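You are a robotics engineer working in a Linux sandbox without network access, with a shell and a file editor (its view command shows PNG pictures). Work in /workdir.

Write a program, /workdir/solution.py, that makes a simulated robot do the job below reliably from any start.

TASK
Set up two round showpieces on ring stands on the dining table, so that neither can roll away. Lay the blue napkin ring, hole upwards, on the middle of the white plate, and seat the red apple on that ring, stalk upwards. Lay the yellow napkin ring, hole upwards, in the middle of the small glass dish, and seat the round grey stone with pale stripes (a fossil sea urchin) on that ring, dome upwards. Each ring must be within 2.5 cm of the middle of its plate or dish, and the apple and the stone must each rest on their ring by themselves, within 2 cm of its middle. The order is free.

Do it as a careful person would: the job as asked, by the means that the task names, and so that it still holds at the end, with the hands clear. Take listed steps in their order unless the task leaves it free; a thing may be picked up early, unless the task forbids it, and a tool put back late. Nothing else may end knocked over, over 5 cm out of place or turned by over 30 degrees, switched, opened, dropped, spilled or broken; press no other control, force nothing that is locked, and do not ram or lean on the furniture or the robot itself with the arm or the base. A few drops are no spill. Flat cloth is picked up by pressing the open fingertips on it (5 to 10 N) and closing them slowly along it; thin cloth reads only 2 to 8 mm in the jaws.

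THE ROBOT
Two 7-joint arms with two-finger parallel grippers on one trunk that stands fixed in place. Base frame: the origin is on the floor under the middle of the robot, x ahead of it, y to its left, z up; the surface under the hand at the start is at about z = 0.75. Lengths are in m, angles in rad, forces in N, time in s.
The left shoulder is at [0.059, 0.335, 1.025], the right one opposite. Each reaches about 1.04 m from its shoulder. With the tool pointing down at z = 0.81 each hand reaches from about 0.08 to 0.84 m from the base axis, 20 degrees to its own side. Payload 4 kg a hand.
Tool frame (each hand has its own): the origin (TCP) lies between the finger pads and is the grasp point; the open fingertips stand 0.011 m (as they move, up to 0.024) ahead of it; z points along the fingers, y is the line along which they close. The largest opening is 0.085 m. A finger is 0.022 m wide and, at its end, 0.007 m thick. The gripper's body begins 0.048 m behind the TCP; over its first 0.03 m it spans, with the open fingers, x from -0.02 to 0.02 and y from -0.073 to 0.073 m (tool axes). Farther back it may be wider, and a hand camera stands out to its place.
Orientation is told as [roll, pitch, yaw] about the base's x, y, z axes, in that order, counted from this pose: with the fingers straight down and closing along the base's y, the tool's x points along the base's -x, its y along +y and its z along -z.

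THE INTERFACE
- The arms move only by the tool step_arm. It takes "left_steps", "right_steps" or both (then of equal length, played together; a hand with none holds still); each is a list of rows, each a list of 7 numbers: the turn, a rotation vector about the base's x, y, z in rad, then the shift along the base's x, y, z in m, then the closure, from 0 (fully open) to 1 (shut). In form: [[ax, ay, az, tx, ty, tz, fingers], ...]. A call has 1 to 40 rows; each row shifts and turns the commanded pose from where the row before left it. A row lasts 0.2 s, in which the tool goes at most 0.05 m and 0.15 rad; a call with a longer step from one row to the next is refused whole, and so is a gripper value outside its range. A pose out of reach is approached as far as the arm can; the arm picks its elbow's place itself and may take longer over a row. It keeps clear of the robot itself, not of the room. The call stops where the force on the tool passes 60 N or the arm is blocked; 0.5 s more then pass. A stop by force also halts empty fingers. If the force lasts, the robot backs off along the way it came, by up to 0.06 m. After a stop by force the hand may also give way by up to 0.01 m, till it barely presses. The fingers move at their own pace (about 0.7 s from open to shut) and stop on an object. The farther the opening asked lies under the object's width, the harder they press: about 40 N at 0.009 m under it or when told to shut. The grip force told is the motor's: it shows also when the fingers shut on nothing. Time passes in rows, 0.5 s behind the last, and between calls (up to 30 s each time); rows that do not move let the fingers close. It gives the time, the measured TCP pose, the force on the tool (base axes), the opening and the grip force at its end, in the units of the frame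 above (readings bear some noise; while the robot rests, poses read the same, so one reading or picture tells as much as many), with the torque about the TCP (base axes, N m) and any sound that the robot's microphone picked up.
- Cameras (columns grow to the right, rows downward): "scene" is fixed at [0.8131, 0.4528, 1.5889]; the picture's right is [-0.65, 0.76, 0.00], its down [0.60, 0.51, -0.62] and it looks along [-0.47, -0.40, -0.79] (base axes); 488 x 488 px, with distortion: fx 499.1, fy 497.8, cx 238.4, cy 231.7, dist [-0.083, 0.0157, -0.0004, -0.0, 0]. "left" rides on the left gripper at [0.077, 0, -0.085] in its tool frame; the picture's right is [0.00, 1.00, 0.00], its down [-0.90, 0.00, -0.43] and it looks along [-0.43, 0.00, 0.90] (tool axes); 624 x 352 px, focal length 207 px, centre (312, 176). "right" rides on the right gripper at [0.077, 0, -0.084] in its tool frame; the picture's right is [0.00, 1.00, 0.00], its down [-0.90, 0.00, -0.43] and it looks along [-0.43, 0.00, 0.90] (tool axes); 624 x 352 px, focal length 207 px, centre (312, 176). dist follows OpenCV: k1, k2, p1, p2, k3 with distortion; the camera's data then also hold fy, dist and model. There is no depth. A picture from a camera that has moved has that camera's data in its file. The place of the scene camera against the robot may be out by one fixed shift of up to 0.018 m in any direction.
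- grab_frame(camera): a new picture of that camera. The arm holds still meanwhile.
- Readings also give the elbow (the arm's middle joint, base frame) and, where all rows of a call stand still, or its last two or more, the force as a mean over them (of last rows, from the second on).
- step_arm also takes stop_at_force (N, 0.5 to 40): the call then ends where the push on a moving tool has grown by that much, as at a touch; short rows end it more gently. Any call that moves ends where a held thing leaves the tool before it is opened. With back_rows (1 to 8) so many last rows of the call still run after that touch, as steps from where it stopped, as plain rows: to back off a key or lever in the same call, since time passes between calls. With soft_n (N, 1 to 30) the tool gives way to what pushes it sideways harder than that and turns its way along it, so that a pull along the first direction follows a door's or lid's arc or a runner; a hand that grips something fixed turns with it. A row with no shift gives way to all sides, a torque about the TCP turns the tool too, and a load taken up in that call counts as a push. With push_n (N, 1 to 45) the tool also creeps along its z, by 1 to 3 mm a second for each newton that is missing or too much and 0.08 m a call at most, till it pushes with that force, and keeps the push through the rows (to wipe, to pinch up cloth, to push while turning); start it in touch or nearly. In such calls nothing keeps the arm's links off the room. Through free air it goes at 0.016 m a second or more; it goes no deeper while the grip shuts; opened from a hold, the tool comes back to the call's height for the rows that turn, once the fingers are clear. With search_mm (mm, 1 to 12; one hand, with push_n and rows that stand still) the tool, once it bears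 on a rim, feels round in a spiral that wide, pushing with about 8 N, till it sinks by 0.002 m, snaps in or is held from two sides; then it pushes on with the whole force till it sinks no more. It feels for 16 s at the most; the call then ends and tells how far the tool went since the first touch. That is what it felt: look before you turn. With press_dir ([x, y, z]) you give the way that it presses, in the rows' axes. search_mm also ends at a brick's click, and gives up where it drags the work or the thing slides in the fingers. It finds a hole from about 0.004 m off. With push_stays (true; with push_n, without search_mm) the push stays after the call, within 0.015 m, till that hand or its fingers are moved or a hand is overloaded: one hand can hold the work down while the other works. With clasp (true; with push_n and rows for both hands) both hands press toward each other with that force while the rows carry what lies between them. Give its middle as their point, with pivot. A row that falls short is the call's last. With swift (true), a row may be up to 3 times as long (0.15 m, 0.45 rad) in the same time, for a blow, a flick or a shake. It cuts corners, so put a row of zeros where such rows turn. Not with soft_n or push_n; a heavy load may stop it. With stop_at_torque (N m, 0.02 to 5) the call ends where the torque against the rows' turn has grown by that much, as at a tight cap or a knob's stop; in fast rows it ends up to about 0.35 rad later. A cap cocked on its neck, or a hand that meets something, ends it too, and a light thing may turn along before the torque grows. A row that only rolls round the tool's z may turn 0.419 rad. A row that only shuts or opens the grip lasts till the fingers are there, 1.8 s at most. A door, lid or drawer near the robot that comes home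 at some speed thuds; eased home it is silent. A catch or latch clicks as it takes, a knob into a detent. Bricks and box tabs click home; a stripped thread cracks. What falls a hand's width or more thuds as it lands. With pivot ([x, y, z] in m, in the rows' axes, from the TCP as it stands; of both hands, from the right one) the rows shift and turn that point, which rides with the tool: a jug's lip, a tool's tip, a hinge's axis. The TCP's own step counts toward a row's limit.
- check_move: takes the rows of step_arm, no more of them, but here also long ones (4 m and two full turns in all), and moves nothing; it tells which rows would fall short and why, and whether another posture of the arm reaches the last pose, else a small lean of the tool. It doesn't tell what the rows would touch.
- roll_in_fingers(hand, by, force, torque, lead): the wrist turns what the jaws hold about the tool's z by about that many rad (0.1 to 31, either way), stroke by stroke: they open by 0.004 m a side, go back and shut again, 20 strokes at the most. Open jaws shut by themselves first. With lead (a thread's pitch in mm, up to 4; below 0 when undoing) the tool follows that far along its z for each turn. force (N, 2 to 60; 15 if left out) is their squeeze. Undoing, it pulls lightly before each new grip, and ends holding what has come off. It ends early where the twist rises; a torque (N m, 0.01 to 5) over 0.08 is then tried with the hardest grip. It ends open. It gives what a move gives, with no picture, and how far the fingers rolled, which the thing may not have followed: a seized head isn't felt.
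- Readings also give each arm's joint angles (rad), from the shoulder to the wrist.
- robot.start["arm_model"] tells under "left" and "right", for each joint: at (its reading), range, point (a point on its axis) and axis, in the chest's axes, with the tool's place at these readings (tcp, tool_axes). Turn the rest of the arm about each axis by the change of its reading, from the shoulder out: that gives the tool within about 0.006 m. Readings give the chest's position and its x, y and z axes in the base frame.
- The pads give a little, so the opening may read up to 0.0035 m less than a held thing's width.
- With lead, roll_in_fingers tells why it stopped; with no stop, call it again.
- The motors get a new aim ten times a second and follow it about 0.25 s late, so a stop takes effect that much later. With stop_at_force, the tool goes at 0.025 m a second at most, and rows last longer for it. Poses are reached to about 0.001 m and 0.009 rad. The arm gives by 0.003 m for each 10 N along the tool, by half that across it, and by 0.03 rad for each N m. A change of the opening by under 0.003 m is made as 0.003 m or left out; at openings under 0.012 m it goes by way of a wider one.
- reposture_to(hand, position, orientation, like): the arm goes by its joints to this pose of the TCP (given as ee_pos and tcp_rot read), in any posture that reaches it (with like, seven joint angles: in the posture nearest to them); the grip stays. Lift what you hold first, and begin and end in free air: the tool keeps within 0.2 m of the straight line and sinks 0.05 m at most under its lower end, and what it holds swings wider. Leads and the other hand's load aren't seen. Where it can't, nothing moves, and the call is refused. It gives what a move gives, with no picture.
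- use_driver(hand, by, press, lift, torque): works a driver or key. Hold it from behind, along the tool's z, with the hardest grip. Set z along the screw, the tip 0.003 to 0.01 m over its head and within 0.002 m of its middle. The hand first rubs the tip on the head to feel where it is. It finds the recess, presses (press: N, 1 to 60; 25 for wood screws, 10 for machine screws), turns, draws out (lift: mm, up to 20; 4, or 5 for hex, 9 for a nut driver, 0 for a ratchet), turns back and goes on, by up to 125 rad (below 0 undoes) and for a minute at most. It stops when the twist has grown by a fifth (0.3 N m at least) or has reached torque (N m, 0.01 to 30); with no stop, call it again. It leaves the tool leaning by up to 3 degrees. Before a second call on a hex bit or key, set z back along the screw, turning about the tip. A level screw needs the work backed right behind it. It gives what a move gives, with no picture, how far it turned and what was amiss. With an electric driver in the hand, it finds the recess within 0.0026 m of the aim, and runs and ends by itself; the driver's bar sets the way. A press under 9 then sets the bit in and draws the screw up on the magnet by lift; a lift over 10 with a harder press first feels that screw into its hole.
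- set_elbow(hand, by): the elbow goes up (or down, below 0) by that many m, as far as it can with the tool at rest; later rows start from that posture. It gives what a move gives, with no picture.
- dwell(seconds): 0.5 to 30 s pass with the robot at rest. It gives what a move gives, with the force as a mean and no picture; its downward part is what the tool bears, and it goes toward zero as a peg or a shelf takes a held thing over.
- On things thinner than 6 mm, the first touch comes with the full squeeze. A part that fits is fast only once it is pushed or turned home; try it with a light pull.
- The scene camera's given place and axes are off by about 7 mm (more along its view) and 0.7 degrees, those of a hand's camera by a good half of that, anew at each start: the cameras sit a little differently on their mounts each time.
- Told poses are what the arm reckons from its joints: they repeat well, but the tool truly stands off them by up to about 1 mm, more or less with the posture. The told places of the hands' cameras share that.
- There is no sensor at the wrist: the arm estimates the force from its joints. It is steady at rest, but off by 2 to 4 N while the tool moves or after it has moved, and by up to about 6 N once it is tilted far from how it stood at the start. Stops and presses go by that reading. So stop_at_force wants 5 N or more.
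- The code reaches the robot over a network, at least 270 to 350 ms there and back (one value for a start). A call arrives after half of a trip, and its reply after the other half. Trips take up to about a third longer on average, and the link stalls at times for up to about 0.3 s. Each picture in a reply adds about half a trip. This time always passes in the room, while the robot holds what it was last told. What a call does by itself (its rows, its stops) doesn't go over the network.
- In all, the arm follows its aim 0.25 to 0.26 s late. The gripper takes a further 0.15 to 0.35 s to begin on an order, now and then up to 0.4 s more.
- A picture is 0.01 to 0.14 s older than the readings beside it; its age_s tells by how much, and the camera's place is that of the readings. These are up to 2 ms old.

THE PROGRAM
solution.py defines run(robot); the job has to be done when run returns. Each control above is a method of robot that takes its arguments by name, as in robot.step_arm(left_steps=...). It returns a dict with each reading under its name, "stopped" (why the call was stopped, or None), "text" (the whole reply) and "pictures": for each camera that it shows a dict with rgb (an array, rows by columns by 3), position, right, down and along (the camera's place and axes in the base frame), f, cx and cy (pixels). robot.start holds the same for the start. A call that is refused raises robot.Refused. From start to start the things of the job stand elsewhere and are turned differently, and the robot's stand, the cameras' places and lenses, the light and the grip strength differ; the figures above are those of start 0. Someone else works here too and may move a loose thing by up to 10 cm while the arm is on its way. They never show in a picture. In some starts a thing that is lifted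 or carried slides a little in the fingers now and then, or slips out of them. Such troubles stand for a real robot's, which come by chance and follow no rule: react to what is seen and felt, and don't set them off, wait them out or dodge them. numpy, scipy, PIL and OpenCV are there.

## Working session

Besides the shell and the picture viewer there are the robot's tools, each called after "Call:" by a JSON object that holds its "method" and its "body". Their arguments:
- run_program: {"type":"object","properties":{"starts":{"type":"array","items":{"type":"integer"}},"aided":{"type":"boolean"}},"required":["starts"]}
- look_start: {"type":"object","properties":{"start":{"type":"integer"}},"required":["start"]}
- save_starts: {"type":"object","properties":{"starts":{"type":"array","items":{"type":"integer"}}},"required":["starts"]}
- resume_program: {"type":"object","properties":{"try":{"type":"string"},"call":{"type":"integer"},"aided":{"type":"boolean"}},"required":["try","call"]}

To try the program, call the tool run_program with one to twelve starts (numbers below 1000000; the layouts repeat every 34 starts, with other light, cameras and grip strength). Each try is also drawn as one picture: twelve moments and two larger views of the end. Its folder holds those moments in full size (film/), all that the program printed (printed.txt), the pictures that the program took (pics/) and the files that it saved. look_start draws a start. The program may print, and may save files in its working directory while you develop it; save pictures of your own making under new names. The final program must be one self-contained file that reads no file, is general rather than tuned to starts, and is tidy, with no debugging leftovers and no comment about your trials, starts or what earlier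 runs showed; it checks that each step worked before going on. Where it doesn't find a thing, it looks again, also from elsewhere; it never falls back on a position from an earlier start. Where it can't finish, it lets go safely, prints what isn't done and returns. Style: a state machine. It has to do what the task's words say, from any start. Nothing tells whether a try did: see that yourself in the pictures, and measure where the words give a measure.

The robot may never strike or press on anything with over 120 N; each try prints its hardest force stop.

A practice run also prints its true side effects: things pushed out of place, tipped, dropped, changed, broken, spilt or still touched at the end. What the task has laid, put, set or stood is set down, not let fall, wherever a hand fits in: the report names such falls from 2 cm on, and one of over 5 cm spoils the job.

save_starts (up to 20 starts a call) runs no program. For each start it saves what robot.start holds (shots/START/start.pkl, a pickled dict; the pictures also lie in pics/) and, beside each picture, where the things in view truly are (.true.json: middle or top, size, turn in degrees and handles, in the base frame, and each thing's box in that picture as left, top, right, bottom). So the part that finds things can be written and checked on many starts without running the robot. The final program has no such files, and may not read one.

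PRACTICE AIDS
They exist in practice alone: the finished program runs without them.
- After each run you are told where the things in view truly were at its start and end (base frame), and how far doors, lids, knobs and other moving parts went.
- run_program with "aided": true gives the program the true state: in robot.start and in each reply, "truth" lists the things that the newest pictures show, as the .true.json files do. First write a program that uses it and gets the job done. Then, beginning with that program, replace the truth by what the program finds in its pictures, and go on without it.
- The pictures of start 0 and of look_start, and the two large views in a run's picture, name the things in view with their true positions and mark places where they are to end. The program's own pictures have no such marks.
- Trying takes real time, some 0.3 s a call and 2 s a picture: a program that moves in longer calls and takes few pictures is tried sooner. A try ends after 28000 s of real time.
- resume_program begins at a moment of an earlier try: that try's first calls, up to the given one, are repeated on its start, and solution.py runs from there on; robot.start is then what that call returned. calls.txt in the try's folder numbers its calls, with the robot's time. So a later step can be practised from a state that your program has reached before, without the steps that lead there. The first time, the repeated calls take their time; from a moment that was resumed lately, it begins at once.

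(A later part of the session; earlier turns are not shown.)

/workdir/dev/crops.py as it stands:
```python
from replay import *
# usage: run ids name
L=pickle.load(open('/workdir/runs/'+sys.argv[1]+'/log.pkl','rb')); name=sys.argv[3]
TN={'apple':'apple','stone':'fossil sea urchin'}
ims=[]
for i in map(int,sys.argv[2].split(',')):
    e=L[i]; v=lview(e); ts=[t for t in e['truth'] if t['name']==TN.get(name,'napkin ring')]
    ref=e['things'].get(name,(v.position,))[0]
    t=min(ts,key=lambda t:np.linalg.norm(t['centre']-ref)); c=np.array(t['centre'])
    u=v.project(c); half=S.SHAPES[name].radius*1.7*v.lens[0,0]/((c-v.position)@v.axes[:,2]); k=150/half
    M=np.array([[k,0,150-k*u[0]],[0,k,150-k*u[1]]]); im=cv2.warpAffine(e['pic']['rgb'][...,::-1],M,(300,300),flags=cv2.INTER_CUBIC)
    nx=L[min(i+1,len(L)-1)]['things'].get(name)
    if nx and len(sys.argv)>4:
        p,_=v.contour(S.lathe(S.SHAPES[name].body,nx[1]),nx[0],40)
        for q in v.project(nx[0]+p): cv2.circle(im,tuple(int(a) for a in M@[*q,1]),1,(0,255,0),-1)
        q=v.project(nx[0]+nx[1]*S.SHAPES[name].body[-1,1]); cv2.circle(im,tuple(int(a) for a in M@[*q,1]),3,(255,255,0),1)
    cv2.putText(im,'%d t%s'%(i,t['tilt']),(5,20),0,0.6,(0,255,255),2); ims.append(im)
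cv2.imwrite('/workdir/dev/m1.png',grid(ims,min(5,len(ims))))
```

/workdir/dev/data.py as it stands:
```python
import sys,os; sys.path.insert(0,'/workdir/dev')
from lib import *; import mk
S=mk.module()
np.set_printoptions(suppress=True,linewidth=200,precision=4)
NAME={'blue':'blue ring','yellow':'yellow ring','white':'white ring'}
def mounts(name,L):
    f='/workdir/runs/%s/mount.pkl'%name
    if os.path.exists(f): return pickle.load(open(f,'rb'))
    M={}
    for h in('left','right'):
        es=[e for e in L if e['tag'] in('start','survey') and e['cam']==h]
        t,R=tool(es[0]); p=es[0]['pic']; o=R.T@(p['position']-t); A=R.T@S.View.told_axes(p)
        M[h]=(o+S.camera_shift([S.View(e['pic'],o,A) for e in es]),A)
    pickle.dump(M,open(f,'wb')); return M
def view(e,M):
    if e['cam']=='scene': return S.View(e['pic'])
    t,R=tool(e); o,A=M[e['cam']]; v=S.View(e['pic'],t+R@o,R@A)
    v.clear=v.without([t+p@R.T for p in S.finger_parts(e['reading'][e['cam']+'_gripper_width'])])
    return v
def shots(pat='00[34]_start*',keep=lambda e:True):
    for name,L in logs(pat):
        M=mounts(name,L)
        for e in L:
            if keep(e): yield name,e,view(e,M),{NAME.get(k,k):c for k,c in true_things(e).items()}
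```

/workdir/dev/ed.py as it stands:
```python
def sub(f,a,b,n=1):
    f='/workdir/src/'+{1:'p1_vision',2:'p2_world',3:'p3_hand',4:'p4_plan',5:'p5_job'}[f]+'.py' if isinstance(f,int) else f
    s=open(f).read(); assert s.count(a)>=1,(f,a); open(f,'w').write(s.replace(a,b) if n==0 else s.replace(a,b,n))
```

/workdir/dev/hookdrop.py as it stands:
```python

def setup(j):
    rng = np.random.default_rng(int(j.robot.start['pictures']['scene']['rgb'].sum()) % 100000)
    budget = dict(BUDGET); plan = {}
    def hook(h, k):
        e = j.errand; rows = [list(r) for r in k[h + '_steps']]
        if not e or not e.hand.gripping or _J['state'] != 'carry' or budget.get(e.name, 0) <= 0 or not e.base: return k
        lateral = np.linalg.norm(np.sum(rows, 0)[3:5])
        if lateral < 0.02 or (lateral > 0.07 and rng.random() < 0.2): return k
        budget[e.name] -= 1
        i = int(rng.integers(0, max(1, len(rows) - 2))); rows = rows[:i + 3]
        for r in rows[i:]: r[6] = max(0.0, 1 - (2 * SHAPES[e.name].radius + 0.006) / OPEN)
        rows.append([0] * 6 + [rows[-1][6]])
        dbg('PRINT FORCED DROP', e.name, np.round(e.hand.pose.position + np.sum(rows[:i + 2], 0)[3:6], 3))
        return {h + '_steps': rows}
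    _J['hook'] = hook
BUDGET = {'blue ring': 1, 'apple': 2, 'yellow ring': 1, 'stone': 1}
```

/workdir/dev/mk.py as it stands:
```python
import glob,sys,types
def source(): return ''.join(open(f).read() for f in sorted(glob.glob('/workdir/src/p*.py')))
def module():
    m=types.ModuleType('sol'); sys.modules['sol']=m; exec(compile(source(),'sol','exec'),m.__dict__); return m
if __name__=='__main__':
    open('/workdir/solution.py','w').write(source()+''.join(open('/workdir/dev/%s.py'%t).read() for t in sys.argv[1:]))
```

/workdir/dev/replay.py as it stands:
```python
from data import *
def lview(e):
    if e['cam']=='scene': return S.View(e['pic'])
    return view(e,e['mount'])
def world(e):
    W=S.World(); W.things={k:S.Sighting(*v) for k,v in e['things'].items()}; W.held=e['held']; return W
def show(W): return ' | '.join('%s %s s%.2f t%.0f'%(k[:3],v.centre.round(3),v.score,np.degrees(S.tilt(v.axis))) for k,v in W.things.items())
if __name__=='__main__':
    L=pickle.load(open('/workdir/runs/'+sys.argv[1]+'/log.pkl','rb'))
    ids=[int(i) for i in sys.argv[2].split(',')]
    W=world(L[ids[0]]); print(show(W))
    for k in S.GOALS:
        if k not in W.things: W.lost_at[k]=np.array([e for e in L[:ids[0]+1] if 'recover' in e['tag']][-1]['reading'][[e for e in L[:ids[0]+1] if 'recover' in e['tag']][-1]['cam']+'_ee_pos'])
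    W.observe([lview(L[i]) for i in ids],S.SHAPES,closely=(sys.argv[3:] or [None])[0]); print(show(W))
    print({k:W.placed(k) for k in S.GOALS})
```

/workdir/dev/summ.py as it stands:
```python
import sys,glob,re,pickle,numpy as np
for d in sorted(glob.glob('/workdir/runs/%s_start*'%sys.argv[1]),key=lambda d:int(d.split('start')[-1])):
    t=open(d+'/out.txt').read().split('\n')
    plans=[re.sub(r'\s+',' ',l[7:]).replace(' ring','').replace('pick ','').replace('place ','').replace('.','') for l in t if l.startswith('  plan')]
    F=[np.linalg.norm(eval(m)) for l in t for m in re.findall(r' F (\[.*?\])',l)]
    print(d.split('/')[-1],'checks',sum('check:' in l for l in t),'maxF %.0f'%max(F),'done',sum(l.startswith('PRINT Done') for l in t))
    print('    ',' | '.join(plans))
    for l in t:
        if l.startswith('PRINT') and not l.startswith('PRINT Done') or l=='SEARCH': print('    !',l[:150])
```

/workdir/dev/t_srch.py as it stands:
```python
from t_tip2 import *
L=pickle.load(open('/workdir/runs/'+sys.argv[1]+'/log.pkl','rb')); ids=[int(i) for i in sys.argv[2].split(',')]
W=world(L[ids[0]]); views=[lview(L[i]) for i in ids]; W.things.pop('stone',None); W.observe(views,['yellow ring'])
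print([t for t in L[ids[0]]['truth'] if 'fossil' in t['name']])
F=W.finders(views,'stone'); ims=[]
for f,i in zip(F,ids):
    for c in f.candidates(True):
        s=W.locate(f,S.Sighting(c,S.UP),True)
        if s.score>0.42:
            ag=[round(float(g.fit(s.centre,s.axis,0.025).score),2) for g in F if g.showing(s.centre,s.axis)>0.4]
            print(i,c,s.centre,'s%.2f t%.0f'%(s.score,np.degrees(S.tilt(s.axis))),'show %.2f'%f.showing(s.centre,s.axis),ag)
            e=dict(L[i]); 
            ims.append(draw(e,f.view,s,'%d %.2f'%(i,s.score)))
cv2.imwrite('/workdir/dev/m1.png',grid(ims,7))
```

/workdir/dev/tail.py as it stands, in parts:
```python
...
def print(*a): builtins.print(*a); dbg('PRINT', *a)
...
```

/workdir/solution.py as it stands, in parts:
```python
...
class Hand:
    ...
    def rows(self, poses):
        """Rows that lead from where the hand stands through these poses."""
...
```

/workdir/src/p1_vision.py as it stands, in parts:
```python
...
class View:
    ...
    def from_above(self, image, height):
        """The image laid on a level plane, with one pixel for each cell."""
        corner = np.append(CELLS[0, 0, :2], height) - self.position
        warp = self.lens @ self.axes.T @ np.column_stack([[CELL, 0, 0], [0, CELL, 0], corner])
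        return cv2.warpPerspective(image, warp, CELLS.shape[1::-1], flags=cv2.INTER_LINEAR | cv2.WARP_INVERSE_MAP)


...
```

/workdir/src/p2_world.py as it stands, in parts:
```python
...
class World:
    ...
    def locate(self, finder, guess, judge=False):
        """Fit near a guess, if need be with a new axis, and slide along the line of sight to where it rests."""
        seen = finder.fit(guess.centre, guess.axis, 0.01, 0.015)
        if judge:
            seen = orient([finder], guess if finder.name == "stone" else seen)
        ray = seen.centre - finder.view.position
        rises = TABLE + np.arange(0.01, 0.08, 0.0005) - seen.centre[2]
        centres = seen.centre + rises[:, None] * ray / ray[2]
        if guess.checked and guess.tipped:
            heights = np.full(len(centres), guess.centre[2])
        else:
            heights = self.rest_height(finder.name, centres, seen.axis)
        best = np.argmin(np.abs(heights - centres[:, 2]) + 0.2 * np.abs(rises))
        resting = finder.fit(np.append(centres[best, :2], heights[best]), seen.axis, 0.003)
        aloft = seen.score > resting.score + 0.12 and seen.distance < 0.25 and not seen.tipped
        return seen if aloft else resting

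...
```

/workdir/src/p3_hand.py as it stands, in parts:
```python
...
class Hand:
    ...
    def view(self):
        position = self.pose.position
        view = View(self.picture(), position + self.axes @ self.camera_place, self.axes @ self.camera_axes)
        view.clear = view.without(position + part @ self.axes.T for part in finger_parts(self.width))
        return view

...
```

```bash
cd /workdir && python3 - <<'EOF'
import sys; sys.path.insert(0,'/workdir/dev')
from ed import sub
sub(1,'''        clear = view.from_above(self.clear, height)
''','''        clear = view.from_above(self.clear, height)
        if shape.colour == "striped":
            clear *= 1 - view.from_above(cv2.dilate(view.vivid, np.ones((3, 3))), height)
''')
sub(1,'[:12 if shape.colour == "striped" else 5]','[:12 if striped else 6]')
EOF
for a in "012_start8 82" "012_start8 83,84,85" "012_start11 76" "012_start11 77,78,79" "012_start13 96" "012_start13 97,98,99"; do echo "== $a"; ( time python3 dev/replay.py $a ) 2>&1 | grep -v '^$\|user\|sys\|^{' | tail -2 | sed 's/.*| sto/sto/'; done; cat dev/t_world.py | head -30
```

```text
== 012_start8 82
pla [ 0.454 -0.011  0.761] s0.57 t0 | dis [0.651 0.135 0.766] s0.75 t0 | mug [ 0.552 -0.158  0.8  ] s0.50 t0 | whi [ 0.601 -0.349  0.763] s0.88 t0 | blu [ 0.455 -0.015  0.768] s0.82 t0 | app [ 0.453 -0.016  0.814] s0.80 t0 | yel [0.663 0.133 0.768] s0.87 t0
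real	0m3.812s
== 012_start8 83,84,85
sto [0.62  0.134 0.776] s0.56 t97
real	0m11.979s
== 012_start11 76
pla [0.455 0.04  0.761] s0.74 t0 | dis [0.641 0.18  0.766] s0.87 t0 | mug [ 0.55  -0.107  0.8  ] s0.48 t0 | whi [ 0.6   -0.299  0.763] s0.83 t0 | blu [0.454 0.038 0.768] s0.83 t0 | app [0.454 0.037 0.814] s0.80 t0 | yel [0.65  0.188 0.768] s0.86 t0
real	0m3.862s
== 012_start11 77,78,79
sto [0.61  0.174 0.774] s0.53 t109
real	0m11.558s
== 012_start13 96
sto [0.667 0.034 0.765] s0.62 t152
real	0m3.888s
== 012_start13 97,98,99
sto [0.664 0.027 0.764] s0.61 t167
real	0m11.404s
from data import *
import time
ims=[]
for name,L in logs(sys.argv[1]):
    M=mounts(name,L); W=S.World(); t0=time.process_time()
    es=[e for e in L if e['tag']=='survey']; V=[view(e,M) for e in es]
    T={}
    for e in L[::-1]: T.update({NAME.get(k,k):c for k,c in true_things(e).items()})
    W.observe(V,S.SHAPES); W.map_spots([v for v in V if v.exact])
    print(name,'%.1fs'%(time.process_time()-t0),len(W.spots),' '.join('%s:%s'%(k[:3],'%.0f/%.2f/%.0f'%(1000*S.gap(W.things[k].centre,T[k]),W.things[k].score,np.degrees(S.tilt(W.things[k].axis))) if k in W.things else '-----') for k in S.SHAPES))
    for e,v in zip(es[1:],V[1:]):
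        im=e['pic']['rgb'][...,::-1].copy()
        for u in v.project(W.spots): cv2.circle(im,tuple(np.int32(u)),3,(0,255,0),-1)
        ims.append(im[::2,::2])
cv2.imwrite('/workdir/dev/m1.png',grid(ims,6))
```

```bash
cd /workdir && sed -i 's/f.candidates(True)/f.candidates(LOST)/; s/^F=W.finders/rec=[e for e in L[:ids[0]+1] if "recover" in e["tag"]][-1]; LOST=np.array(rec["reading"][rec["cam"]+"_ee_pos"]); print(LOST)\nF=W.finders/; s/if s.score>0.42/if True/' dev/t_srch.py && python3 dev/t_srch.py 012_start8 82; python3 dev/t_srch.py 012_start11 76
```

```text
[{'name': 'fossil sea urchin', 'centre': [0.619, 0.135, 0.773], 'size': [0.042, 0.042, 0.027], 'yaw': 94.0, 'tilt': 100, 'foot_top_z': [0.747, 0.799]}]
[0.649  0.1353 0.8945]
82 [0.622  0.136  0.7635] [0.6196 0.1353 0.7739] s0.62 t100 show 1.00 [0.62]
82 [0.57   0.034  0.7635] [0.5784 0.042  0.7697] s0.41 t99 show 1.00 [0.41]
82 [0.622  0.174  0.7635] [0.6292 0.1682 0.7873] s0.35 t145 show 0.99 [0.35]
82 [0.666  0.126  0.7635] [0.6599 0.1327 0.7992] s0.37 t111 show 1.00 [0.37]
82 [0.604  0.138  0.7635] [0.6196 0.1352 0.7739] s0.62 t100 show 1.00 [0.62]
82 [0.606  0.156  0.7635] [0.6153 0.1545 0.7867] s0.38 t112 show 1.00 [0.39]
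[{'name': 'fossil sea urchin', 'centre': [0.612, 0.17, 0.771], 'size': [0.042, 0.042, 0.027], 'yaw': 142.0, 'tilt': 119, 'foot_top_z': [0.739, 0.803]}]
[0.5996 0.1919 0.8953]
76 [0.616  0.174  0.7635] [0.6106 0.1716 0.7741] s0.55 t113 show 1.00 [0.55]
76 [0.534  0.098  0.7635] [0.5441 0.1059 0.7856] s0.47 t153 show 0.86 [0.47]
76 [0.654  0.182  0.7635] [0.6534 0.178  0.7963] s0.36 t134 show 1.00 [0.36]
76 [0.596  0.176  0.7635] [0.6107 0.1716 0.7742] s0.55 t113 show 1.00 [0.55]
76 [0.598  0.162  0.7635] [0.6106 0.1715 0.7741] s0.55 t113 show 1.00 [0.55]
76 [0.606  0.214  0.7635] [0.6089 0.2092 0.7903] s0.38 t116 show 1.00 [0.38]
```

```bash
cd /workdir && python3 - <<'EOF'
import sys; sys.path.insert(0,'/workdir/dev')
from ed import sub
sub(2,"aloft = seen.score > resting.score + 0.12 and seen.distance < 0.25 and not seen.tipped\n        return seen if aloft else resting","return seen if seen.score > resting.score + 0.12 and seen.distance < 0.27 else resting")
sub('/workdir/dev/hookdrop.py',"BUDGET = {'blue ring': 1, 'apple': 2, 'yellow ring': 1, 'stone': 1}","BUDGET = {'blue ring': 0, 'apple': 2, 'yellow ring': 0, 'stone': 2}")
sub('/workdir/dev/hookdrop.py',"i = int(rng.integers(0, max(1, len(rows) - 2))); rows = rows[:i + 3]","i = int(rng.integers(max(0, len(rows) - 7), max(1, len(rows) - 2))); rows = rows[:i + 3]")
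EOF
python3 dev/mk.py tail hookdrop; python3 -m pyflakes solution.py 2>&1 | head
```

```text
python3.13: No module named pyflakes
```

Call:
{"method": "run_program", "body": {"starts": [8,10,11,13], "aided": true}}

```text
start 8: the program ran to its end; ended at 542 s after 359 calls; force stops 0; side effects: none; picture: runs/013_start8/film.png
truly, at the start (base frame, m): napkin ring middle [0.45, -0.3, 0.763], turned 90.0 degrees; table plate top [0.455, -0.01, 0.755], turned 90.0 degrees; apple middle [0.64, 0.13, 0.787], turned 90.0 degrees; napkin ring middle [0.515, 0.247, 0.763], turned -146.0 degrees; table dish top [0.64, 0.13, 0.754], turned 90.0 degrees; fossil sea urchin middle [0.67, -0.02, 0.763], turned 90.0 degrees; chequered mug middle [0.556, -0.177, 0.8], turned -70.0 degrees; dinner plate middle [0.455, -0.01, 0.761], turned 90.0 degrees; napkin ring middle [0.6, -0.35, 0.763], turned 90.0 degrees; glass dish middle [0.64, 0.13, 0.766], turned 90.0 degrees
truly, at the end (base frame, m): napkin ring middle [0.46, -0.012, 0.768], turned 61.0 degrees; table plate top [0.456, -0.01, 0.755], turned 90.0 degrees; apple middle [0.457, -0.01, 0.814], turned -61.0 degrees; napkin ring middle [0.646, 0.152, 0.767], turned -164.0 degrees; table dish top [0.651, 0.14, 0.754], turned 85.0 degrees; fossil sea urchin middle [0.647, 0.15, 0.793], turned -127.0 degrees; chequered mug middle [0.556, -0.177, 0.8], turned -70.0 degrees; napkin ring middle [0.6, -0.35, 0.763], turned 90.0 degrees; glass dish middle [0.651, 0.14, 0.766], turned 85.0 degrees; dinner plate middle [0.456, -0.01, 0.761], turned 90.0 degrees
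CARRY: nothing is left between the fingers
CARRY: nothing is left between the fingers
CARRY: the plate is not ready for the blue ring
CARRY: nothing is left between the fingers
SET_DOWN: nothing bears the stone
CARRY: nothing is left between the fingers
Done: the blue ring stands on the plate.
Done: the apple stands on the blue ring.
Done: the yellow ring stands on the dish.
Done: the stone stands on the yellow ring.

start 10: the program ran to its end; ended at 308 s after 213 calls; force stops 0; side effects: none; picture: runs/013_start10/film.png
truly, at the start (base frame, m): napkin ring middle [0.45, -0.3, 0.763], turned 90.0 degrees; table plate top [0.455, -0.01, 0.755], turned 90.0 degrees; apple middle [0.64, 0.13, 0.787], turned 90.0 degrees; napkin ring middle [0.48, 0.314, 0.763], turned 3.0 degrees; table dish top [0.64, 0.13, 0.754], turned 90.0 degrees; fossil sea urchin middle [0.67, -0.02, 0.763], turned 90.0 degrees; chequered mug middle [0.556, -0.177, 0.8], turned -70.0 degrees; glass dish middle [0.64, 0.13, 0.766], turned 90.0 degrees; napkin ring middle [0.6, -0.35, 0.763], turned 90.0 degrees; dinner plate middle [0.455, -0.01, 0.761], turned 90.0 degrees
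truly, at the end (base frame, m): napkin ring middle [0.456, -0.009, 0.768], turned 168.0 degrees; table plate top [0.455, -0.009, 0.755], turned 90.0 degrees; apple middle [0.456, -0.008, 0.814], turned 40.0 degrees; napkin ring middle [0.642, 0.13, 0.767], turned -13.0 degrees; table dish top [0.64, 0.13, 0.754], turned 90.0 degrees; fossil sea urchin middle [0.641, 0.129, 0.793], turned 103.0 degrees; chequered mug middle [0.556, -0.177, 0.8], turned -70.0 degrees; napkin ring middle [0.6, -0.35, 0.763], turned 90.0 degrees; glass dish middle [0.64, 0.13, 0.766], turned 90.0 degrees; dinner plate middle [0.455, -0.009, 0.761], turned 90.0 degrees
CARRY: nothing is left between the fingers
CARRY: nothing is left between the fingers
CARRY: nothing is left between the fingers
Done: the blue ring stands on the plate.
Done: the apple stands on the blue ring.
Done: the yellow ring stands on the dish.
Done: the stone stands on the yellow ring.

start 11: the program ran to its end; ended at 364 s after 235 calls; force stops 0; side effects: none; picture: runs/013_start11/film.png
truly, at the start (base frame, m): napkin ring middle [0.45, -0.25, 0.763], turned 90.0 degrees; table plate top [0.455, 0.04, 0.755], turned 90.0 degrees; apple middle [0.64, 0.18, 0.787], turned 90.0 degrees; napkin ring middle [0.528, 0.353, 0.763], turned -14.0 degrees; table dish top [0.64, 0.18, 0.754], turned 90.0 degrees; fossil sea urchin middle [0.67, 0.03, 0.763], turned 90.0 degrees; chequered mug middle [0.556, -0.127, 0.8], turned -70.0 degrees; glass dish middle [0.64, 0.18, 0.766], turned 90.0 degrees; dinner plate middle [0.455, 0.04, 0.761], turned 90.0 degrees; napkin ring middle [0.6, -0.3, 0.763], turned 90.0 degrees
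truly, at the end (base frame, m): napkin ring middle [0.454, 0.039, 0.768], turned 66.0 degrees; table plate top [0.455, 0.04, 0.755], turned 90.0 degrees; apple middle [0.452, 0.039, 0.814], turned 91.0 degrees; napkin ring middle [0.641, 0.181, 0.767], turned -38.0 degrees; table dish top [0.64, 0.18, 0.754], turned 90.0 degrees; fossil sea urchin middle [0.641, 0.182, 0.793], turned 99.0 degrees; napkin ring middle [0.6, -0.3, 0.763], turned 90.0 degrees; chequered mug middle [0.556, -0.127, 0.8], turned -70.0 degrees; glass dish middle [0.64, 0.18, 0.766], turned 90.0 degrees; dinner plate middle [0.455, 0.04, 0.761], turned 90.0 degrees
CARRY: nothing is left between the fingers
CARRY: nothing is left between the fingers
CARRY: nothing is left between the fingers
Done: the blue ring stands on the plate.
Done: the apple stands on the blue ring.
Done: the yellow ring stands on the dish.
Done: the stone stands on the yellow ring.

start 13: the program ran to its end; ended at 377 s after 276 calls; force stops 0; side effects: urchin fossil tipped; picture: runs/013_start13/film.png
truly, at the start (base frame, m): napkin ring middle [0.5, -0.3, 0.763], turned 90.0 degrees; table plate top [0.505, -0.01, 0.755], turned 90.0 degrees; apple middle [0.69, 0.13, 0.787], turned 90.0 degrees; napkin ring middle [0.538, 0.323, 0.763], turned 117.0 degrees; table dish top [0.69, 0.13, 0.754], turned 90.0 degrees; fossil sea urchin middle [0.72, -0.02, 0.763], turned 90.0 degrees; glass dish middle [0.69, 0.13, 0.766], turned 90.0 degrees; dinner plate middle [0.505, -0.01, 0.761], turned 90.0 degrees; chequered mug middle [0.606, -0.177, 0.8], turned -70.0 degrees; napkin ring middle [0.65, -0.35, 0.763], turned 90.0 degrees
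truly, at the end (base frame, m): napkin ring middle [0.508, -0.009, 0.768], turned 45.0 degrees; table plate top [0.505, -0.01, 0.755], turned 90.0 degrees; apple middle [0.507, -0.013, 0.814], turned 96.0 degrees; napkin ring middle [0.671, 0.156, 0.767], turned 88.0 degrees; table dish top [0.676, 0.144, 0.754], turned 97.0 degrees; fossil sea urchin middle [0.702, 0.137, 0.776], turned -121.0 degrees; glass dish middle [0.676, 0.144, 0.766], turned 97.0 degrees; dinner plate middle [0.505, -0.01, 0.761], turned 90.0 degrees; napkin ring middle [0.65, -0.35, 0.763], turned 90.0 degrees; chequered mug middle [0.606, -0.177, 0.8], turned -70.0 degrees
CARRY: nothing is left between the fingers
CARRY: nothing is left between the fingers
CARRY: nothing is left between the fingers
GRASP: the fingers missed the stone
Done: the blue ring stands on the plate.
Done: the apple stands on the blue ring.
Not done: the yellow ring does not stand as it should on the dish.
Not done: the stone does not stand as it should on the yellow ring.
```

```bash
cd /workdir && python3 dev/summ.py 013; cat dev/trace.py; grep -v '^   *[0-9]' runs/013_start13/out.txt | awk '/FORCED DROP stone/{p=1} p' | cut -c1-260 | head -120
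```

```text
013_start8 checks 5 maxF 6 done 4
     blue -> plate right [ 5 10] [39 10] | apple -> blue left [-44 5] [-41 5] | apple -> [042 03 075] left [-2 10] [-6 10] | blue -> plate right [ 39 -10] [ 39 -10] | apple -> blue left [-6 10] [-41 10] | apple -> [042 03 075] left [-36 10] [-6 10] | apple -> [ 042 -026 075] right [114 40] [-12 -20] | blue -> plate right [74 -5] [39 -5] | blue -> plate right [17 10] [39 10] | apple -> blue right [12 10] [39 10] | yellow -> dish left [-11 0] [-20 0] | stone -> yellow left [-30 15] [-20 15] | stone -> [054 022 075] left [-34 15] [-14 -25] | stone -> yellow left [-16 15] [-55 15] | yellow -> dish left [103 10] [-18 0] | stone -> [054 026 075] left [78 55] [ -9 -35] | stone -> yellow left [-9 15] [-29 15]
    ! PRINT FORCED DROP apple [0.486 0.016 0.837]
    ! PRINT CARRY: nothing is left between the fingers
    ! PRINT FORCED DROP apple [0.448 0.052 0.836]
    ! PRINT CARRY: nothing is left between the fingers
    ! PRINT  #43 inspected n4 0.1s apple:[0.473 0.035 0.795] s0.79 t61 e[-1  1  1]/59 [ 0.36 -0.8   0.49]
    ! PRINT CARRY: the plate is not ready for the blue ring
    ! SEARCH
    ! PRINT FORCED DROP stone [0.642 0.111 0.821]
    ! PRINT CARRY: nothing is left between the fingers
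    ! PRINT  #92 inspected n5 4.0s stone:[0.646 0.098 0.777] s0.60 t54 e[ 0 -2  1]/47 [-0.16  0.79  0.59]
    ! PRINT SET_DOWN: nothing bears the stone
    ! PRINT FORCED DROP stone [0.608 0.169 0.82 ]
    ! PRINT CARRY: nothing is left between the fingers
    ! PRINT  #108 inspected n4 3.5s stone:[0.563 0.284 0.768] s0.78 t107 e[ 0 -1  0]/108 [-0.12 -0.95 -0.3 ]
    ! PRINT  #119 inspected n4 4.9s stone:[0.546 0.262 0.765] s0.78 t0 e[1 0 2]/0 [0. 0. 1.]
013_start10 checks 0 maxF 4 done 4
     blue -> plate right [ 5 10] [39 10] | apple -> blue left [-31 5] [-41 5] | apple -> [042 022 075] left [-0 10] [-18 10] | blue -> plate right [39 0] [39 0] | apple -> blue left [-18 10] [-41 10] | apple -> [042 022 075] left [-38 10] [-18 10] | blue -> plate left [-79 10] [-41 10] | apple -> blue left [-17 10] [-41 10] | yellow -> dish left [-3 0] [-19 0] | stone -> yellow left [-30 15] [-19 15] | stone -> yellow left [-31 15] [-19 15]
    ! PRINT FORCED DROP apple [0.487 0.011 0.835]
    ! PRINT CARRY: nothing is left between the fingers
    ! PRINT FORCED DROP apple [0.444 0.066 0.838]
    ! PRINT CARRY: nothing is left between the fingers
    ! PRINT FORCED DROP stone [0.657 0.039 0.82 ]
    ! PRINT CARRY: nothing is left between the fingers
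013_start11 checks 1 maxF 6 done 4
     blue -> plate right [13 10] [44 10] | blue -> plate right [11 10] [44 10] | apple -> blue left [-51 5] [-37 5] | apple -> [046 026 075] left [-35 10] [-11 10] | apple -> [ 042 -022 075] right [-25 55] [-18 -35] | blue -> plate right [ 55 -10] [ 44 -10] | apple -> blue right [18 10] [44 10] | apple -> [ 042 -022 075] right [41 10] [18 10] | blue -> plate right [81 10] [44 10] | apple -> blue right [18 10] [44 10] | yellow -> dish left [3 0] [-15 0] | stone -> yellow left [-26 15] [-15 15] | stone -> yellow left [-24 15] [-15 15]
    ! PRINT FORCED DROP apple [0.499 0.074 0.837]
    ! PRINT CARRY: nothing is left between the fingers
    ! PRINT  #26 inspected n4 0.1s apple:[0.436 0.068 0.793] s0.81 t105 e[1 1 2]/103 [-0.96  0.12 -0.26]
    ! PRINT FORCED DROP apple [ 0.448 -0.002  0.835]
    ! PRINT CARRY: nothing is left between the fingers
    ! PRINT CARRY: nothing is left between the fingers
013_start13 checks 63 maxF 6 done 2
     blue -> plate right [ 5 10] [36 10] | apple -> blue left [-54 0] [-38 0] | apple -> [054 022 075] left [-35 10] [-13 10] | blue -> plate left [51 10] [-38 10] | apple -> blue left [-13 10] [-38 10] | yellow -> dish left [-1 0] [-18 0] | stone -> yellow left [-28 15] [-18 15] | stone -> yellow left [-27 15] [-18 15] | stone -> [ 07 -002 075] right [46 45] [134 -35] | stone -> [06716 0158 07673] left [-17 55] [-100 -35]
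    ! PRINT FORCED DROP apple [0.535 0.014 0.836]
    ! PRINT CARRY: nothing is left between the fingers
    ! PRINT FORCED DROP stone [0.703 0.056 0.82 ]
    ! PRINT CARRY: nothing is left between the fingers
    ! PRINT FORCED DROP stone [0.691 0.11  0.82 ]
    ! PRINT CARRY: nothing is left between the fingers
    ! PRINT  #61 inspected n4 3.2s stone:[0.69  0.095 0.772] s0.48 t127 e[-2 -6 -4]/38 [-0.78 -0.2  -0.6 ]
    ! PRINT GRASP: the fingers missed the stone
    ! SEARCH
    ! PRINT  #72 inspected n4 3.6s stone:[0.705 0.143 0.79 ] s0.43 t159 e[ 3  6 14]/64 [-0.34  0.1  -0.93]
    ! PRINT  #77 inspected n4 3.4s stone:[0.703 0.132 0.782] s0.43 t141 e[ 1 -5  6]/64 [-0.32 -0.53 -0.78]
    ! PRINT Not done: the yellow ring does not stand as it should on the dish.
    ! PRINT Not done: the stone does not stand as it should on the yellow ring.
import sys,re
d,pat=sys.argv[1],sys.argv[2]; n=int(sys.argv[3]) if len(sys.argv)>3 else 60; key=sys.argv[4] if len(sys.argv)>4 else None
t=open('/workdir/runs/%s/out.txt'%d).read().split('\n')
i=next(i for i,l in enumerate(t) if re.search(pat,l)); out=[]
for l in t[i:]:
    if l.startswith('   ') and 'stopped' not in l or l.isupper() and ' ' not in l and l not in('SEARCH','REVIEW'): continue
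    if key and ' obs ' in l:
        parts=re.split(r' \| |(?<=\ds) ',l); l=parts[0]+' '+' | '.join(p for p in parts[1:] if re.match(key,p))
    out.append(re.sub(r' +',' ',l)[:170])
print('\n'.join(out[:n]))
PRINT FORCED DROP stone [0.703 0.056 0.82 ]
PRINT CARRY: nothing is left between the fingers
RECOVER
  #52 obs 0.3s stone:[0.702 0.01  0.764] s0.72 t0 e[ 1 -1  0]/0 | yellow:[0.691 0.129 0.767] s0.84 t0 e[0 0 0]/0
CHOOSE
  plan stone -> yellow ring left pick [-27.  15.] place [-18.  15.]
APPROACH
  #53 obs 0.5s stone:[0.702 0.01  0.764] s0.74 t0 e[ 1 -1  0]/0
  #54 obs 0.0s stone:[0.702 0.01  0.764] s0.74 t0 e[ 1 -1  0]/0
  #55 obs 0.3s stone:[0.701 0.011 0.764] s0.68 t0 e[0 0 0]/0
GRASP
  #56 in hand [-0.7  0.2 11.2] stone:[0.702 0.01  0.765] s0.53 t0 e[1 0 1]/0
CARRY
PRINT FORCED DROP stone [0.691 0.11  0.82 ]
PRINT CARRY: nothing is left between the fingers
RECOVER
  #57 obs 3.2s stone:[0.697 0.097 0.776] s0.58 t130 e[ 5 -4  0]/38 | yellow:[0.689 0.143 0.769] s0.83 t0 e[1 0 2]/0
CHOOSE
INSPECT
   check: left hand would fall short: row 4 (row 4: joint 4 at its end (1 is at the shoulder); short by 0.021 m and 0.052 rad; no clear posture reaches the last pose from here; it does with the tool turned by [
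PRINT  #61 inspected n4 3.2s stone:[0.69  0.095 0.772] s0.48 t127 e[-2 -6 -4]/38 [-0.78 -0.2  -0.6 ]
CHOOSE
  plan stone -> [ 0.7  -0.02  0.75] right pick [46. 45.] place [134. -35.]
APPROACH
  #62 obs 0.0s stone:[0.69  0.1   0.772] s0.47 t127 e[-2 -1 -4]/38 | yellow:[0.687 0.144 0.771] s0.82 t0 e[-1  1  4]/0
  #63 obs 0.0s stone:[0.691 0.1   0.772] s0.47 t127 e[-1 -1 -4]/38
  #64 obs 0.0s stone:[0.688 0.101 0.772] s0.55 t127 e[-3 -4 -4]/38
GRASP
PRINT GRASP: the fingers missed the stone
RECOVER
  #65 obs 3.2s dish:[0.676 0.144 0.766] s0.87 t0 e[0 0 0]/0 | yellow:[0.672 0.158 0.767] s0.76 t0 e[1 2 0]/0
CHOOSE
SEARCH
  #68 obs 9.8s mug:[ 0.601 -0.159  0.8  ] s0.61 t0 | stone:[0.701 0.162 0.795] s0.52 t161 e[-1 25 19]/64 | white:[ 0.651 -0.35   0.763] s0.65 t0 e[1 0 0]/0
CHOOSE
INSPECT
   check: left hand would fall short: row 4 (row 4: joint 4 at its end (1 is at the shoulder); short by 0.012 m and 0.035 rad; no clear posture reaches the last pose from here; it does with the tool turned by [
PRINT  #72 inspected n4 3.6s stone:[0.705 0.143 0.79 ] s0.43 t159 e[ 3  6 14]/64 [-0.34  0.1  -0.93]
CHOOSE
  plan stone -> [0.6716 0.158  0.7673] left pick [-17.  55.] place [-100.  -35.]
APPROACH
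  #73 obs 3.1s stone:[0.701 0.133 0.777] s0.53 t137 e[-1 -4  1]/64 | yellow:[0.671 0.156 0.769] s0.83 t0 e[0 0 2]/0
CHOOSE
INSPECT
   check: left hand would fall short: row 4 (row 4: joint 7 at its end (1 is at the shoulder); short by 0.018 m and 0.052 rad; no clear posture reaches the last pose from here; it does with the tool turned by [
PRINT  #77 inspected n4 3.4s stone:[0.703 0.132 0.782] s0.43 t141 e[ 1 -5  6]/64 [-0.32 -0.53 -0.78]
CHOOSE
   check: left hand would fall short: row 2, 3, 4, 5, 6, 7, 8, 9, 10, 11, 12, 13, 14 (row 2: joint 7 at its end (1 is at the shoulder); short by 0.018 m and 0.175 rad; another posture of the arm reaches the las
   check: left hand would fall short: row 2, 3, 4, 5, 6, 7, 8, 9, 10, 11, 12, 13, 14, 15 (row 2: joint 7 at its end (1 is at the shoulder); short by 0.018 m and 0.175 rad; another posture of the arm reaches the
   check: left hand would fall short: row 2, 3, 4, 5, 6, 7, 8, 9, 10, 11, 12, 13, 14, 15 (row 2: joint 7 at its end (1 is at the shoulder); short by 0.018 m and 0.175 rad; another posture of the arm reaches the
   check: left hand would fall short: row 2, 3, 4, 5, 6, 7, 8, 9, 10, 11, 12, 13, 14, 15 (row 2: joint 7 at its end (1 is at the shoulder); short by 0.018 m and 0.175 rad; another posture of the arm reaches the
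   check: left hand would fall short: row 2, 3, 4, 5, 6, 7, 8, 9, 10, 11, 12, 13, 14, 15 (row 2: joint 7 at its end (1 is at the shoulder); short by 0.018 m and 0.175 rad; another posture of the arm reaches the
   check: left hand would fall short: row 2, 3, 4, 5, 6, 7, 8, 9, 10, 11, 12, 13, 14, 15 (row 2: joint 7 at its end (1 is at the shoulder); short by 0.018 m and 0.175 rad; another posture of the arm reaches the
   check: left hand would fall short: row 2, 3, 4, 5, 6, 7, 8, 9, 10, 11, 12, 13, 14, 15 (row 2: joint 7 at its end (1 is at the shoulder); short by 0.018 m and 0.175 rad; another posture of the arm reaches the
   check: left hand would fall short: row 2, 3, 4, 5, 6, 7, 8, 9, 10, 11, 12, 13, 14, 15 (row 2: joint 7 at its end (1 is at the shoulder); short by 0.018 m and 0.175 rad; another posture of the arm reaches the
   check: left hand would fall short: row 2, 3, 4, 5, 6, 7, 8, 9, 10, 11, 12, 13, 14, 15 (row 2: joint 7 at its end (1 is at the shoulder); short by 0.018 m and 0.175 rad; another posture of the arm reaches the
   check: left hand would fall short: row 2, 3, 4, 5, 6, 7, 8, 9, 10, 11, 12, 13, 14, 15 (row 2: joint 7 at its end (1 is at the shoulder); short by 0.018 m and 0.175 rad; another posture of the arm reaches the
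   check: left hand would fall short: row 2, 3, 4, 5, 6, 7, 8, 9, 10, 11, 12, 13, 14, 15 (row 2: joint 7 at its end (1 is at the shoulder); short by 0.018 m and 0.175 rad; another posture of the arm reaches the
   check: left hand would fall short: row 2, 3, 4, 5, 6, 7, 8, 9, 10, 11, 12, 13, 14, 15 (row 2: joint 7 at its end (1 is at the shoulder); short by 0.018 m and 0.175 rad; another posture of the arm reaches the
   check: left hand would fall short: row 2, 3, 4, 5, 6, 7, 8, 9, 10, 11, 12, 13, 14, 15 (row 2: joint 7 at its end (1 is at the shoulder); short by 0.018 m and 0.175 rad; another posture of the arm reaches the
   check: left hand would fall short: row 2, 3, 4, 5, 6, 7, 8, 9, 10, 11, 12, 13, 14, 15 (row 2: joint 7 at its end (1 is at the shoulder); short by 0.018 m and 0.175 rad; another posture of the arm reaches the
   check: left hand would fall short: row 2, 3, 4, 5, 6, 7, 8, 9, 10, 11, 12, 13, 14, 15 (row 2: joint 7 at its end (1 is at the shoulder); short by 0.023 m and 0.262 rad; another posture of the arm reaches the
   check: left hand would fall short: row 2, 3, 4, 5, 6, 7, 8, 9, 10, 11, 12, 13, 14, 15 (row 2: joint 7 at its end (1 is at the shoulder); short by 0.023 m and 0.262 rad; another posture of the arm reaches the
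   check: left hand would fall short: row 2, 3, 4, 5, 6, 7, 8, 9, 10, 11, 12, 13, 14, 15 (row 2: joint 7 at its end (1 is at the shoulder); short by 0.023 m and 0.262 rad; another posture of the arm reaches the
   check: left hand would fall short: row 2, 3, 4, 5, 6, 7, 8, 9, 10, 11, 12, 13, 14, 15 (row 2: joint 7 at its end (1 is at the shoulder); short by 0.023 m and 0.262 rad; another posture of the arm reaches the
   check: left hand would fall short: row 2, 3, 4, 5, 6, 7, 8, 9, 10, 11, 12, 13, 14, 15 (row 2: joint 7 at its end (1 is at the shoulder); short by 0.023 m and 0.262 rad; another posture of the arm reaches the
   check: left hand would fall short: row 2, 3, 4, 5, 6, 7, 8, 9, 10, 11, 12, 13, 14, 15 (row 2: joint 7 at its end (1 is at the shoulder); short by 0.023 m and 0.262 rad; another posture of the arm reaches the
   check: left hand would fall short: row 2, 3, 4, 5, 6, 7, 8, 9, 10, 11, 12, 13, 14, 15 (row 2: joint 7 at its end (1 is at the shoulder); short by 0.023 m and 0.262 rad; another posture of the arm reaches the
   check: left hand would fall short: row 2, 3, 4, 5, 6, 7, 8, 9, 10, 11, 12, 13, 14, 15 (row 2: joint 7 at its end (1 is at the shoulder); short by 0.023 m and 0.262 rad; another posture of the arm reaches the
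   check: left hand would fall short: row 2, 3, 4, 5, 6, 7, 8, 9, 10, 11, 12, 13, 14, 15 (row 2: joint 7 at its end (1 is at the shoulder); short by 0.023 m and 0.262 rad; another posture of the arm reaches the
   check: left hand would fall short: row 2, 3, 4, 5, 6, 7, 8, 9, 10, 11, 12, 13, 14, 15 (row 2: joint 7 at its end (1 is at the shoulder); short by 0.023 m and 0.262 rad; another posture of the arm reaches the
   check: left hand would fall short: row 2, 3, 4, 5, 6, 7, 8, 9, 10, 11, 12, 13, 14, 15 (row 2: joint 7 at its end (1 is at the shoulder); short by 0.023 m and 0.262 rad; another posture of the arm reaches the
   check: left hand would fall short: row 2, 3, 4, 5, 6, 7, 8, 9, 10, 11, 12, 13, 14 (row 2: joint 7 at its end (1 is at the shoulder); short by 0.016 m and 0.157 rad; another posture of the arm reaches the las
   check: left hand would fall short: row 2, 3, 4, 5, 6, 7, 8, 9, 10, 11, 12, 13, 14, 15 (row 2: joint 7 at its end (1 is at the shoulder); short by 0.023 m and 0.262 rad; another posture of the arm reaches the
   check: left hand would fall short: row 2, 3, 4, 5, 6, 7, 8, 9, 10, 11, 12, 13, 14, 15 (row 2: joint 7 at its end (1 is at the shoulder); short by 0.016 m and 0.157 rad; another posture of the arm reaches the
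   check: left hand would fall short: row 2, 3, 4, 5, 6, 7, 8, 9, 10, 11, 12, 13, 14, 15 (row 2: joint 7 at its end (1 is at the shoulder); short by 0.016 m and 0.157 rad; another posture of the arm reaches the
   check: left hand would fall short: row 2, 3, 4, 5, 6, 7, 8, 9, 10, 11, 12, 13, 14, 15 (row 2: joint 7 at its end (1 is at the shoulder); short by 0.023 m and 0.262 rad; another posture of the arm reaches the
REVIEW
  #80 obs 0.7s mug:[ 0.602 -0.159  0.8  ] s0.60 t0 | white:[ 0.651 -0.35   0.763] s0.68 t0 e[1 0 0]/0
CHOOSE
   check: left hand would fall short: row 2, 3, 4, 5, 6, 7, 8, 9, 10, 11, 12, 13, 14 (row 2: joint 7 at its end (1 is at the shoulder); short by 0.009 m and 0.07 rad; another posture of the arm reaches the last
   check: left hand would fall short: row 2, 3, 4, 5, 6, 7, 8, 9, 10, 11, 12, 13, 14, 15 (row 2: joint 7 at its end (1 is at the shoulder); short by 0.009 m and 0.07 rad; another posture of the arm reaches the 
   check: left hand would fall short: row 2, 3, 4, 5, 6, 7, 8, 9, 10, 11, 12, 13, 14, 15 (row 2: joint 7 at its end (1 is at the shoulder); short by 0.009 m and 0.07 rad; another posture of the arm reaches the 
   check: left hand would fall short: row 2, 3, 4, 5, 6, 7, 8, 9, 10, 11, 12, 13, 14, 15 (row 2: joint 7 at its end (1 is at the shoulder); short by 0.009 m and 0.07 rad; another posture of the arm reaches the 
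   check: left hand would fall short: row 2, 3, 4, 5, 6, 7, 8, 9, 10, 11, 12, 13, 14, 15 (row 2: joint 7 at its end (1 is at the shoulder); short by 0.009 m and 0.07 rad; another posture of the arm reaches the 
   check: left hand would fall short: row 2, 3, 4, 5, 6, 7, 8, 9, 10, 11, 12, 13, 14, 15 (row 2: joint 7 at its end (1 is at the shoulder); short by 0.009 m and 0.07 rad; another posture of the arm reaches the 
   check: left hand would fall short: row 2, 3, 4, 5, 6, 7, 8, 9, 10, 11, 12, 13, 14, 15 (row 2: joint 7 at its end (1 is at the shoulder); short by 0.009 m and 0.07 rad; another posture of the arm reaches the 
   check: left hand would fall short: row 2, 3, 4, 5, 6, 7, 8, 9, 10, 11, 12, 13, 14, 15 (row 2: joint 7 at its end (1 is at the shoulder); short by 0.009 m and 0.07 rad; another posture of the arm reaches the 
   check: left hand would fall short: row 2, 3, 4, 5, 6, 7, 8, 9, 10, 11, 12, 13, 14, 15 (row 2: joint 7 at its end (1 is at the shoulder); short by 0.009 m and 0.07 rad; another posture of the arm reaches the 
   check: left hand would fall short: row 2, 3, 4, 5, 6, 7, 8, 9, 10, 11, 12, 13, 14, 15 (row 2: joint 7 at its end (1 is at the shoulder); short by 0.009 m and 0.07 rad; another posture of the arm reaches the 
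   check: left hand would fall short: row 2, 3, 4, 5, 6, 7, 8, 9, 10, 11, 12, 13, 14, 15 (row 2: joint 7 at its end (1 is at the shoulder); short by 0.009 m and 0.07 rad; another posture of the arm reaches the 
   check: left hand would fall short: row 2, 3, 4, 5, 6, 7, 8, 9, 10, 11, 12, 13, 14, 15 (row 2: joint 7 at its end (1 is at the shoulder); short by 0.009 m and 0.07 rad; another posture of the arm reaches the 
   check: left hand would fall short: row 2, 3, 4, 5, 6, 7, 8, 9, 10, 11, 12, 13, 14, 15 (row 2: joint 7 at its end (1 is at the shoulder); short by 0.009 m and 0.07 rad; another posture of the arm reaches the 
   check: left hand would fall short: row 2, 3, 4, 5, 6, 7, 8, 9, 10, 11, 12, 13, 14, 15 (row 2: joint 7 at its end (1 is at the shoulder); short by 0.009 m and 0.07 rad; another posture of the arm reaches the 
   check: left hand would fall short: row 2, 3, 4, 5, 6, 7, 8, 9, 10, 11, 12, 13, 14, 15 (row 2: joint 7 at its end (1 is at the shoulder); short by 0.017 m and 0.157 rad; another posture of the arm reaches the
   check: left hand would fall short: row 2, 3, 4, 5, 6, 7, 8, 9, 10, 11, 12, 13, 14, 15 (row 2: joint 7 at its end (1 is at the shoulder); short by 0.017 m and 0.157 rad; another posture of the arm reaches the
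   check: left hand would fall short: row 2, 3, 4, 5, 6, 7, 8, 9, 10, 11, 12, 13, 14, 15 (row 2: joint 7 at its end (1 is at the shoulder); short by 0.017 m and 0.157 rad; another posture of the arm reaches the
   check: left hand would fall short: row 2, 3, 4, 5, 6, 7, 8, 9, 10, 11, 12, 13, 14, 15 (row 2: joint 7 at its end (1 is at the shoulder); short by 0.017 m and 0.157 rad; another posture of the arm reaches the
   check: left hand would fall short: row 2, 3, 4, 5, 6, 7, 8, 9, 10, 11, 12, 13, 14, 15 (row 2: joint 7 at its end (1 is at the shoulder); short by 0.017 m and 0.157 rad; another posture of the arm reaches the
   check: left hand would fall short: row 2, 3, 4, 5, 6, 7, 8, 9, 10, 11, 12, 13, 14, 15 (row 2: joint 7 at its end (1 is at the shoulder); short by 0.017 m and 0.157 rad; another posture of the arm reaches the
   check: left hand would fall short: row 2, 3, 4, 5, 6, 7, 8, 9, 10, 11, 12, 13, 14, 15 (row 2: joint 7 at its end (1 is at the shoulder); short by 0.017 m and 0.157 rad; another posture of the arm reaches the
   check: left hand would fall short: row 2, 3, 4, 5, 6, 7, 8, 9, 10, 11, 12, 13, 14, 15 (row 2: joint 7 at its end (1 is at the shoulder); short by 0.017 m and 0.157 rad; another posture of the arm reaches the
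   check: left hand would fall short: row 2, 3, 4, 5, 6, 7, 8, 9, 10, 11, 12, 13, 14, 15 (row 2: joint 7 at its end (1 is at the shoulder); short by 0.017 m and 0.157 rad; another posture of the arm reaches the
   check: left hand would fall short: row 2, 3, 4, 5, 6, 7, 8, 9, 10, 11, 12, 13, 14, 15 (row 2: joint 7 at its end (1 is at the shoulder); short by 0.017 m and 0.157 rad; another posture of the arm reaches the
   check: left hand would fall short: row 2, 3, 4, 5, 6, 7, 8, 9, 10, 11, 12, 13, 14, 15 (row 2: joint 7 at its end (1 is at the shoulder); short by 0.017 m and 0.157 rad; another posture of the arm reaches the
   check: left hand would fall short: row 2, 3, 4, 5, 6, 7, 8, 9, 10, 11, 12, 13, 14 (row 2: joint 7 at its end (1 is at the shoulder); short by 0.007 m and 0.07 rad; another posture of the arm reaches the last
   check: left hand would fall short: row 2, 3, 4, 5, 6, 7, 8, 9, 10, 11, 12, 13, 14, 15 (row 2: joint 7 at its end (1 is at the shoulder); short by 0.017 m and 0.157 rad; another posture of the arm reaches the
   check: left hand would fall short: row 2, 3, 4, 5, 6, 7, 8, 9, 10, 11, 12, 13, 14, 15 (row 2: joint 7 at its end (1 is at the shoulder); short by 0.007 m and 0.07 rad; another posture of the arm reaches the 
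   check: left hand would fall short: row 2, 3, 4, 5, 6, 7, 8, 9, 10, 11, 12, 13, 14, 15 (row 2: joint 7 at its end (1 is at the shoulder); short by 0.007 m and 0.07 rad; another posture of the arm reaches the 
   check: left hand would fall short: row 2, 3, 4, 5, 6, 7, 8, 9, 10, 11, 12, 13, 14, 15 (row 2: joint 7 at its end (1 is at the shoulder); short by 0.017 m and 0.157 rad; another posture of the arm reaches the
PRINT Done: the blue ring stands on the plate.
PRINT Done: the apple stands on the blue ring.
PRINT Not done: the yellow ring does not stand as it should on the dish.
PRINT Not done: the stone does not stand as it should on the yellow ring.
```

```bash
cd /workdir && python3 dev/crops.py 013_start13 57,58,59,60,61,69,70,71,72,73 stone; python3 - <<'EOF'
import pickle,numpy as np
np.set_printoptions(suppress=True,precision=2,linewidth=200)
L=pickle.load(open('/workdir/runs/013_start13/log.pkl','rb'))
for i in (3,10,30,45,53,58,61,66,69,72,73,74,75,76,77,78):
    e=L[i]; r=e['reading']; print(i,e['tag'],np.array(r['left_ee_pos']),np.array(r['left_tcp_rot']),np.array(r['left_joint angles']))
print(L[0]['reading']['arm_model']['left']['range'])
EOF
```

```text
3 3 survey  [0.55 0.28 1.  ] [0.   0.44 3.14] [ 0.18  0.22  0.05  1.87  0.07  0.62 -0.18]
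10 10 approach blue [0.45 0.5  1.05] [-0.    0.26 -2.74] [-0.17  0.1   0.27  1.77 -0.04  1.    0.05]
30 30 grasp blue [0.51 0.16 0.78] [ 0.01  0.18 -2.25] [ 0.73  0.76  0.41  1.79 -0.19  0.59 -1.18]
45 45 carry yellow [0.69 0.13 0.82] [0.   0.   2.83] [ 0.31  1.05  0.01  0.85 -0.01  1.24  0.01]
53 53 approach stone [0.7  0.01 0.89] [-0.01  0.26  2.67] [ 0.45  0.91 -0.03  0.95  0.03  1.02 -0.01]
58 58 inspect stone [0.67 0.11 0.89] [-0.    0.44  2.78] [ 0.33  0.67 -0.03  1.52  0.02  0.52 -0.  ]
61 61 inspect stone [ 0.61 -0.06  0.89] [-0.    0.44  2.79] [ 1.04  0.79  0.64  1.42 -0.52  0.66  0.06]
66 66 search stone [0.55 0.28 1.  ] [-0.    0.44 -3.14] [ 0.89  0.28  0.95  1.9  -0.37  0.66  0.24]
69 69 inspect stone [0.67 0.17 0.9 ] [-0.    0.44  2.88] [ 0.59  0.68  0.56  1.59 -0.67  0.59  0.54]
72 72 inspect stone [ 0.63 -0.    0.9 ] [0.   0.43 2.88] [ 0.12  0.89 -0.92  1.44 -2.   -0.93  2.06]
73 73 approach stone [0.69 0.15 0.89] [0.   0.96 2.85] [-0.35  0.98 -1.01  1.97 -0.69 -0.78  1.18]
74 74 inspect stone [0.67 0.14 0.89] [0.   0.43 2.83] [-0.25  0.91 -1.03  1.52 -1.99 -0.85  2.34]
75 75 inspect stone [0.73 0.31 0.9 ] [0.   0.44 2.84] [-0.57  1.01 -1.13  1.39 -2.06 -0.9   2.77]
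76 76 inspect stone [0.54 0.18 0.9 ] [0.   0.79 2.84] [-0.52  0.81 -1.2   2.34 -0.93 -0.84  1.19]
77 77 inspect stone [ 0.62 -0.03  0.89] [-0.01  0.44  2.83] [ 0.11  1.   -1.1   1.4  -1.83 -1.07  2.02]
78 78 review  [0.55 0.28 1.  ] [ 0.    0.44 -3.14] [-0.79  0.63 -1.45  1.86 -2.09 -1.01  2.12]
[[-3.05433, 3.05433], [-2.19911, 2.19911], [-3.05433, 3.05433], [0.03491, 2.53073], [-3.05433, 3.05433], [-2.04204, 2.04204], [-3.05433, 3.05433]]
```

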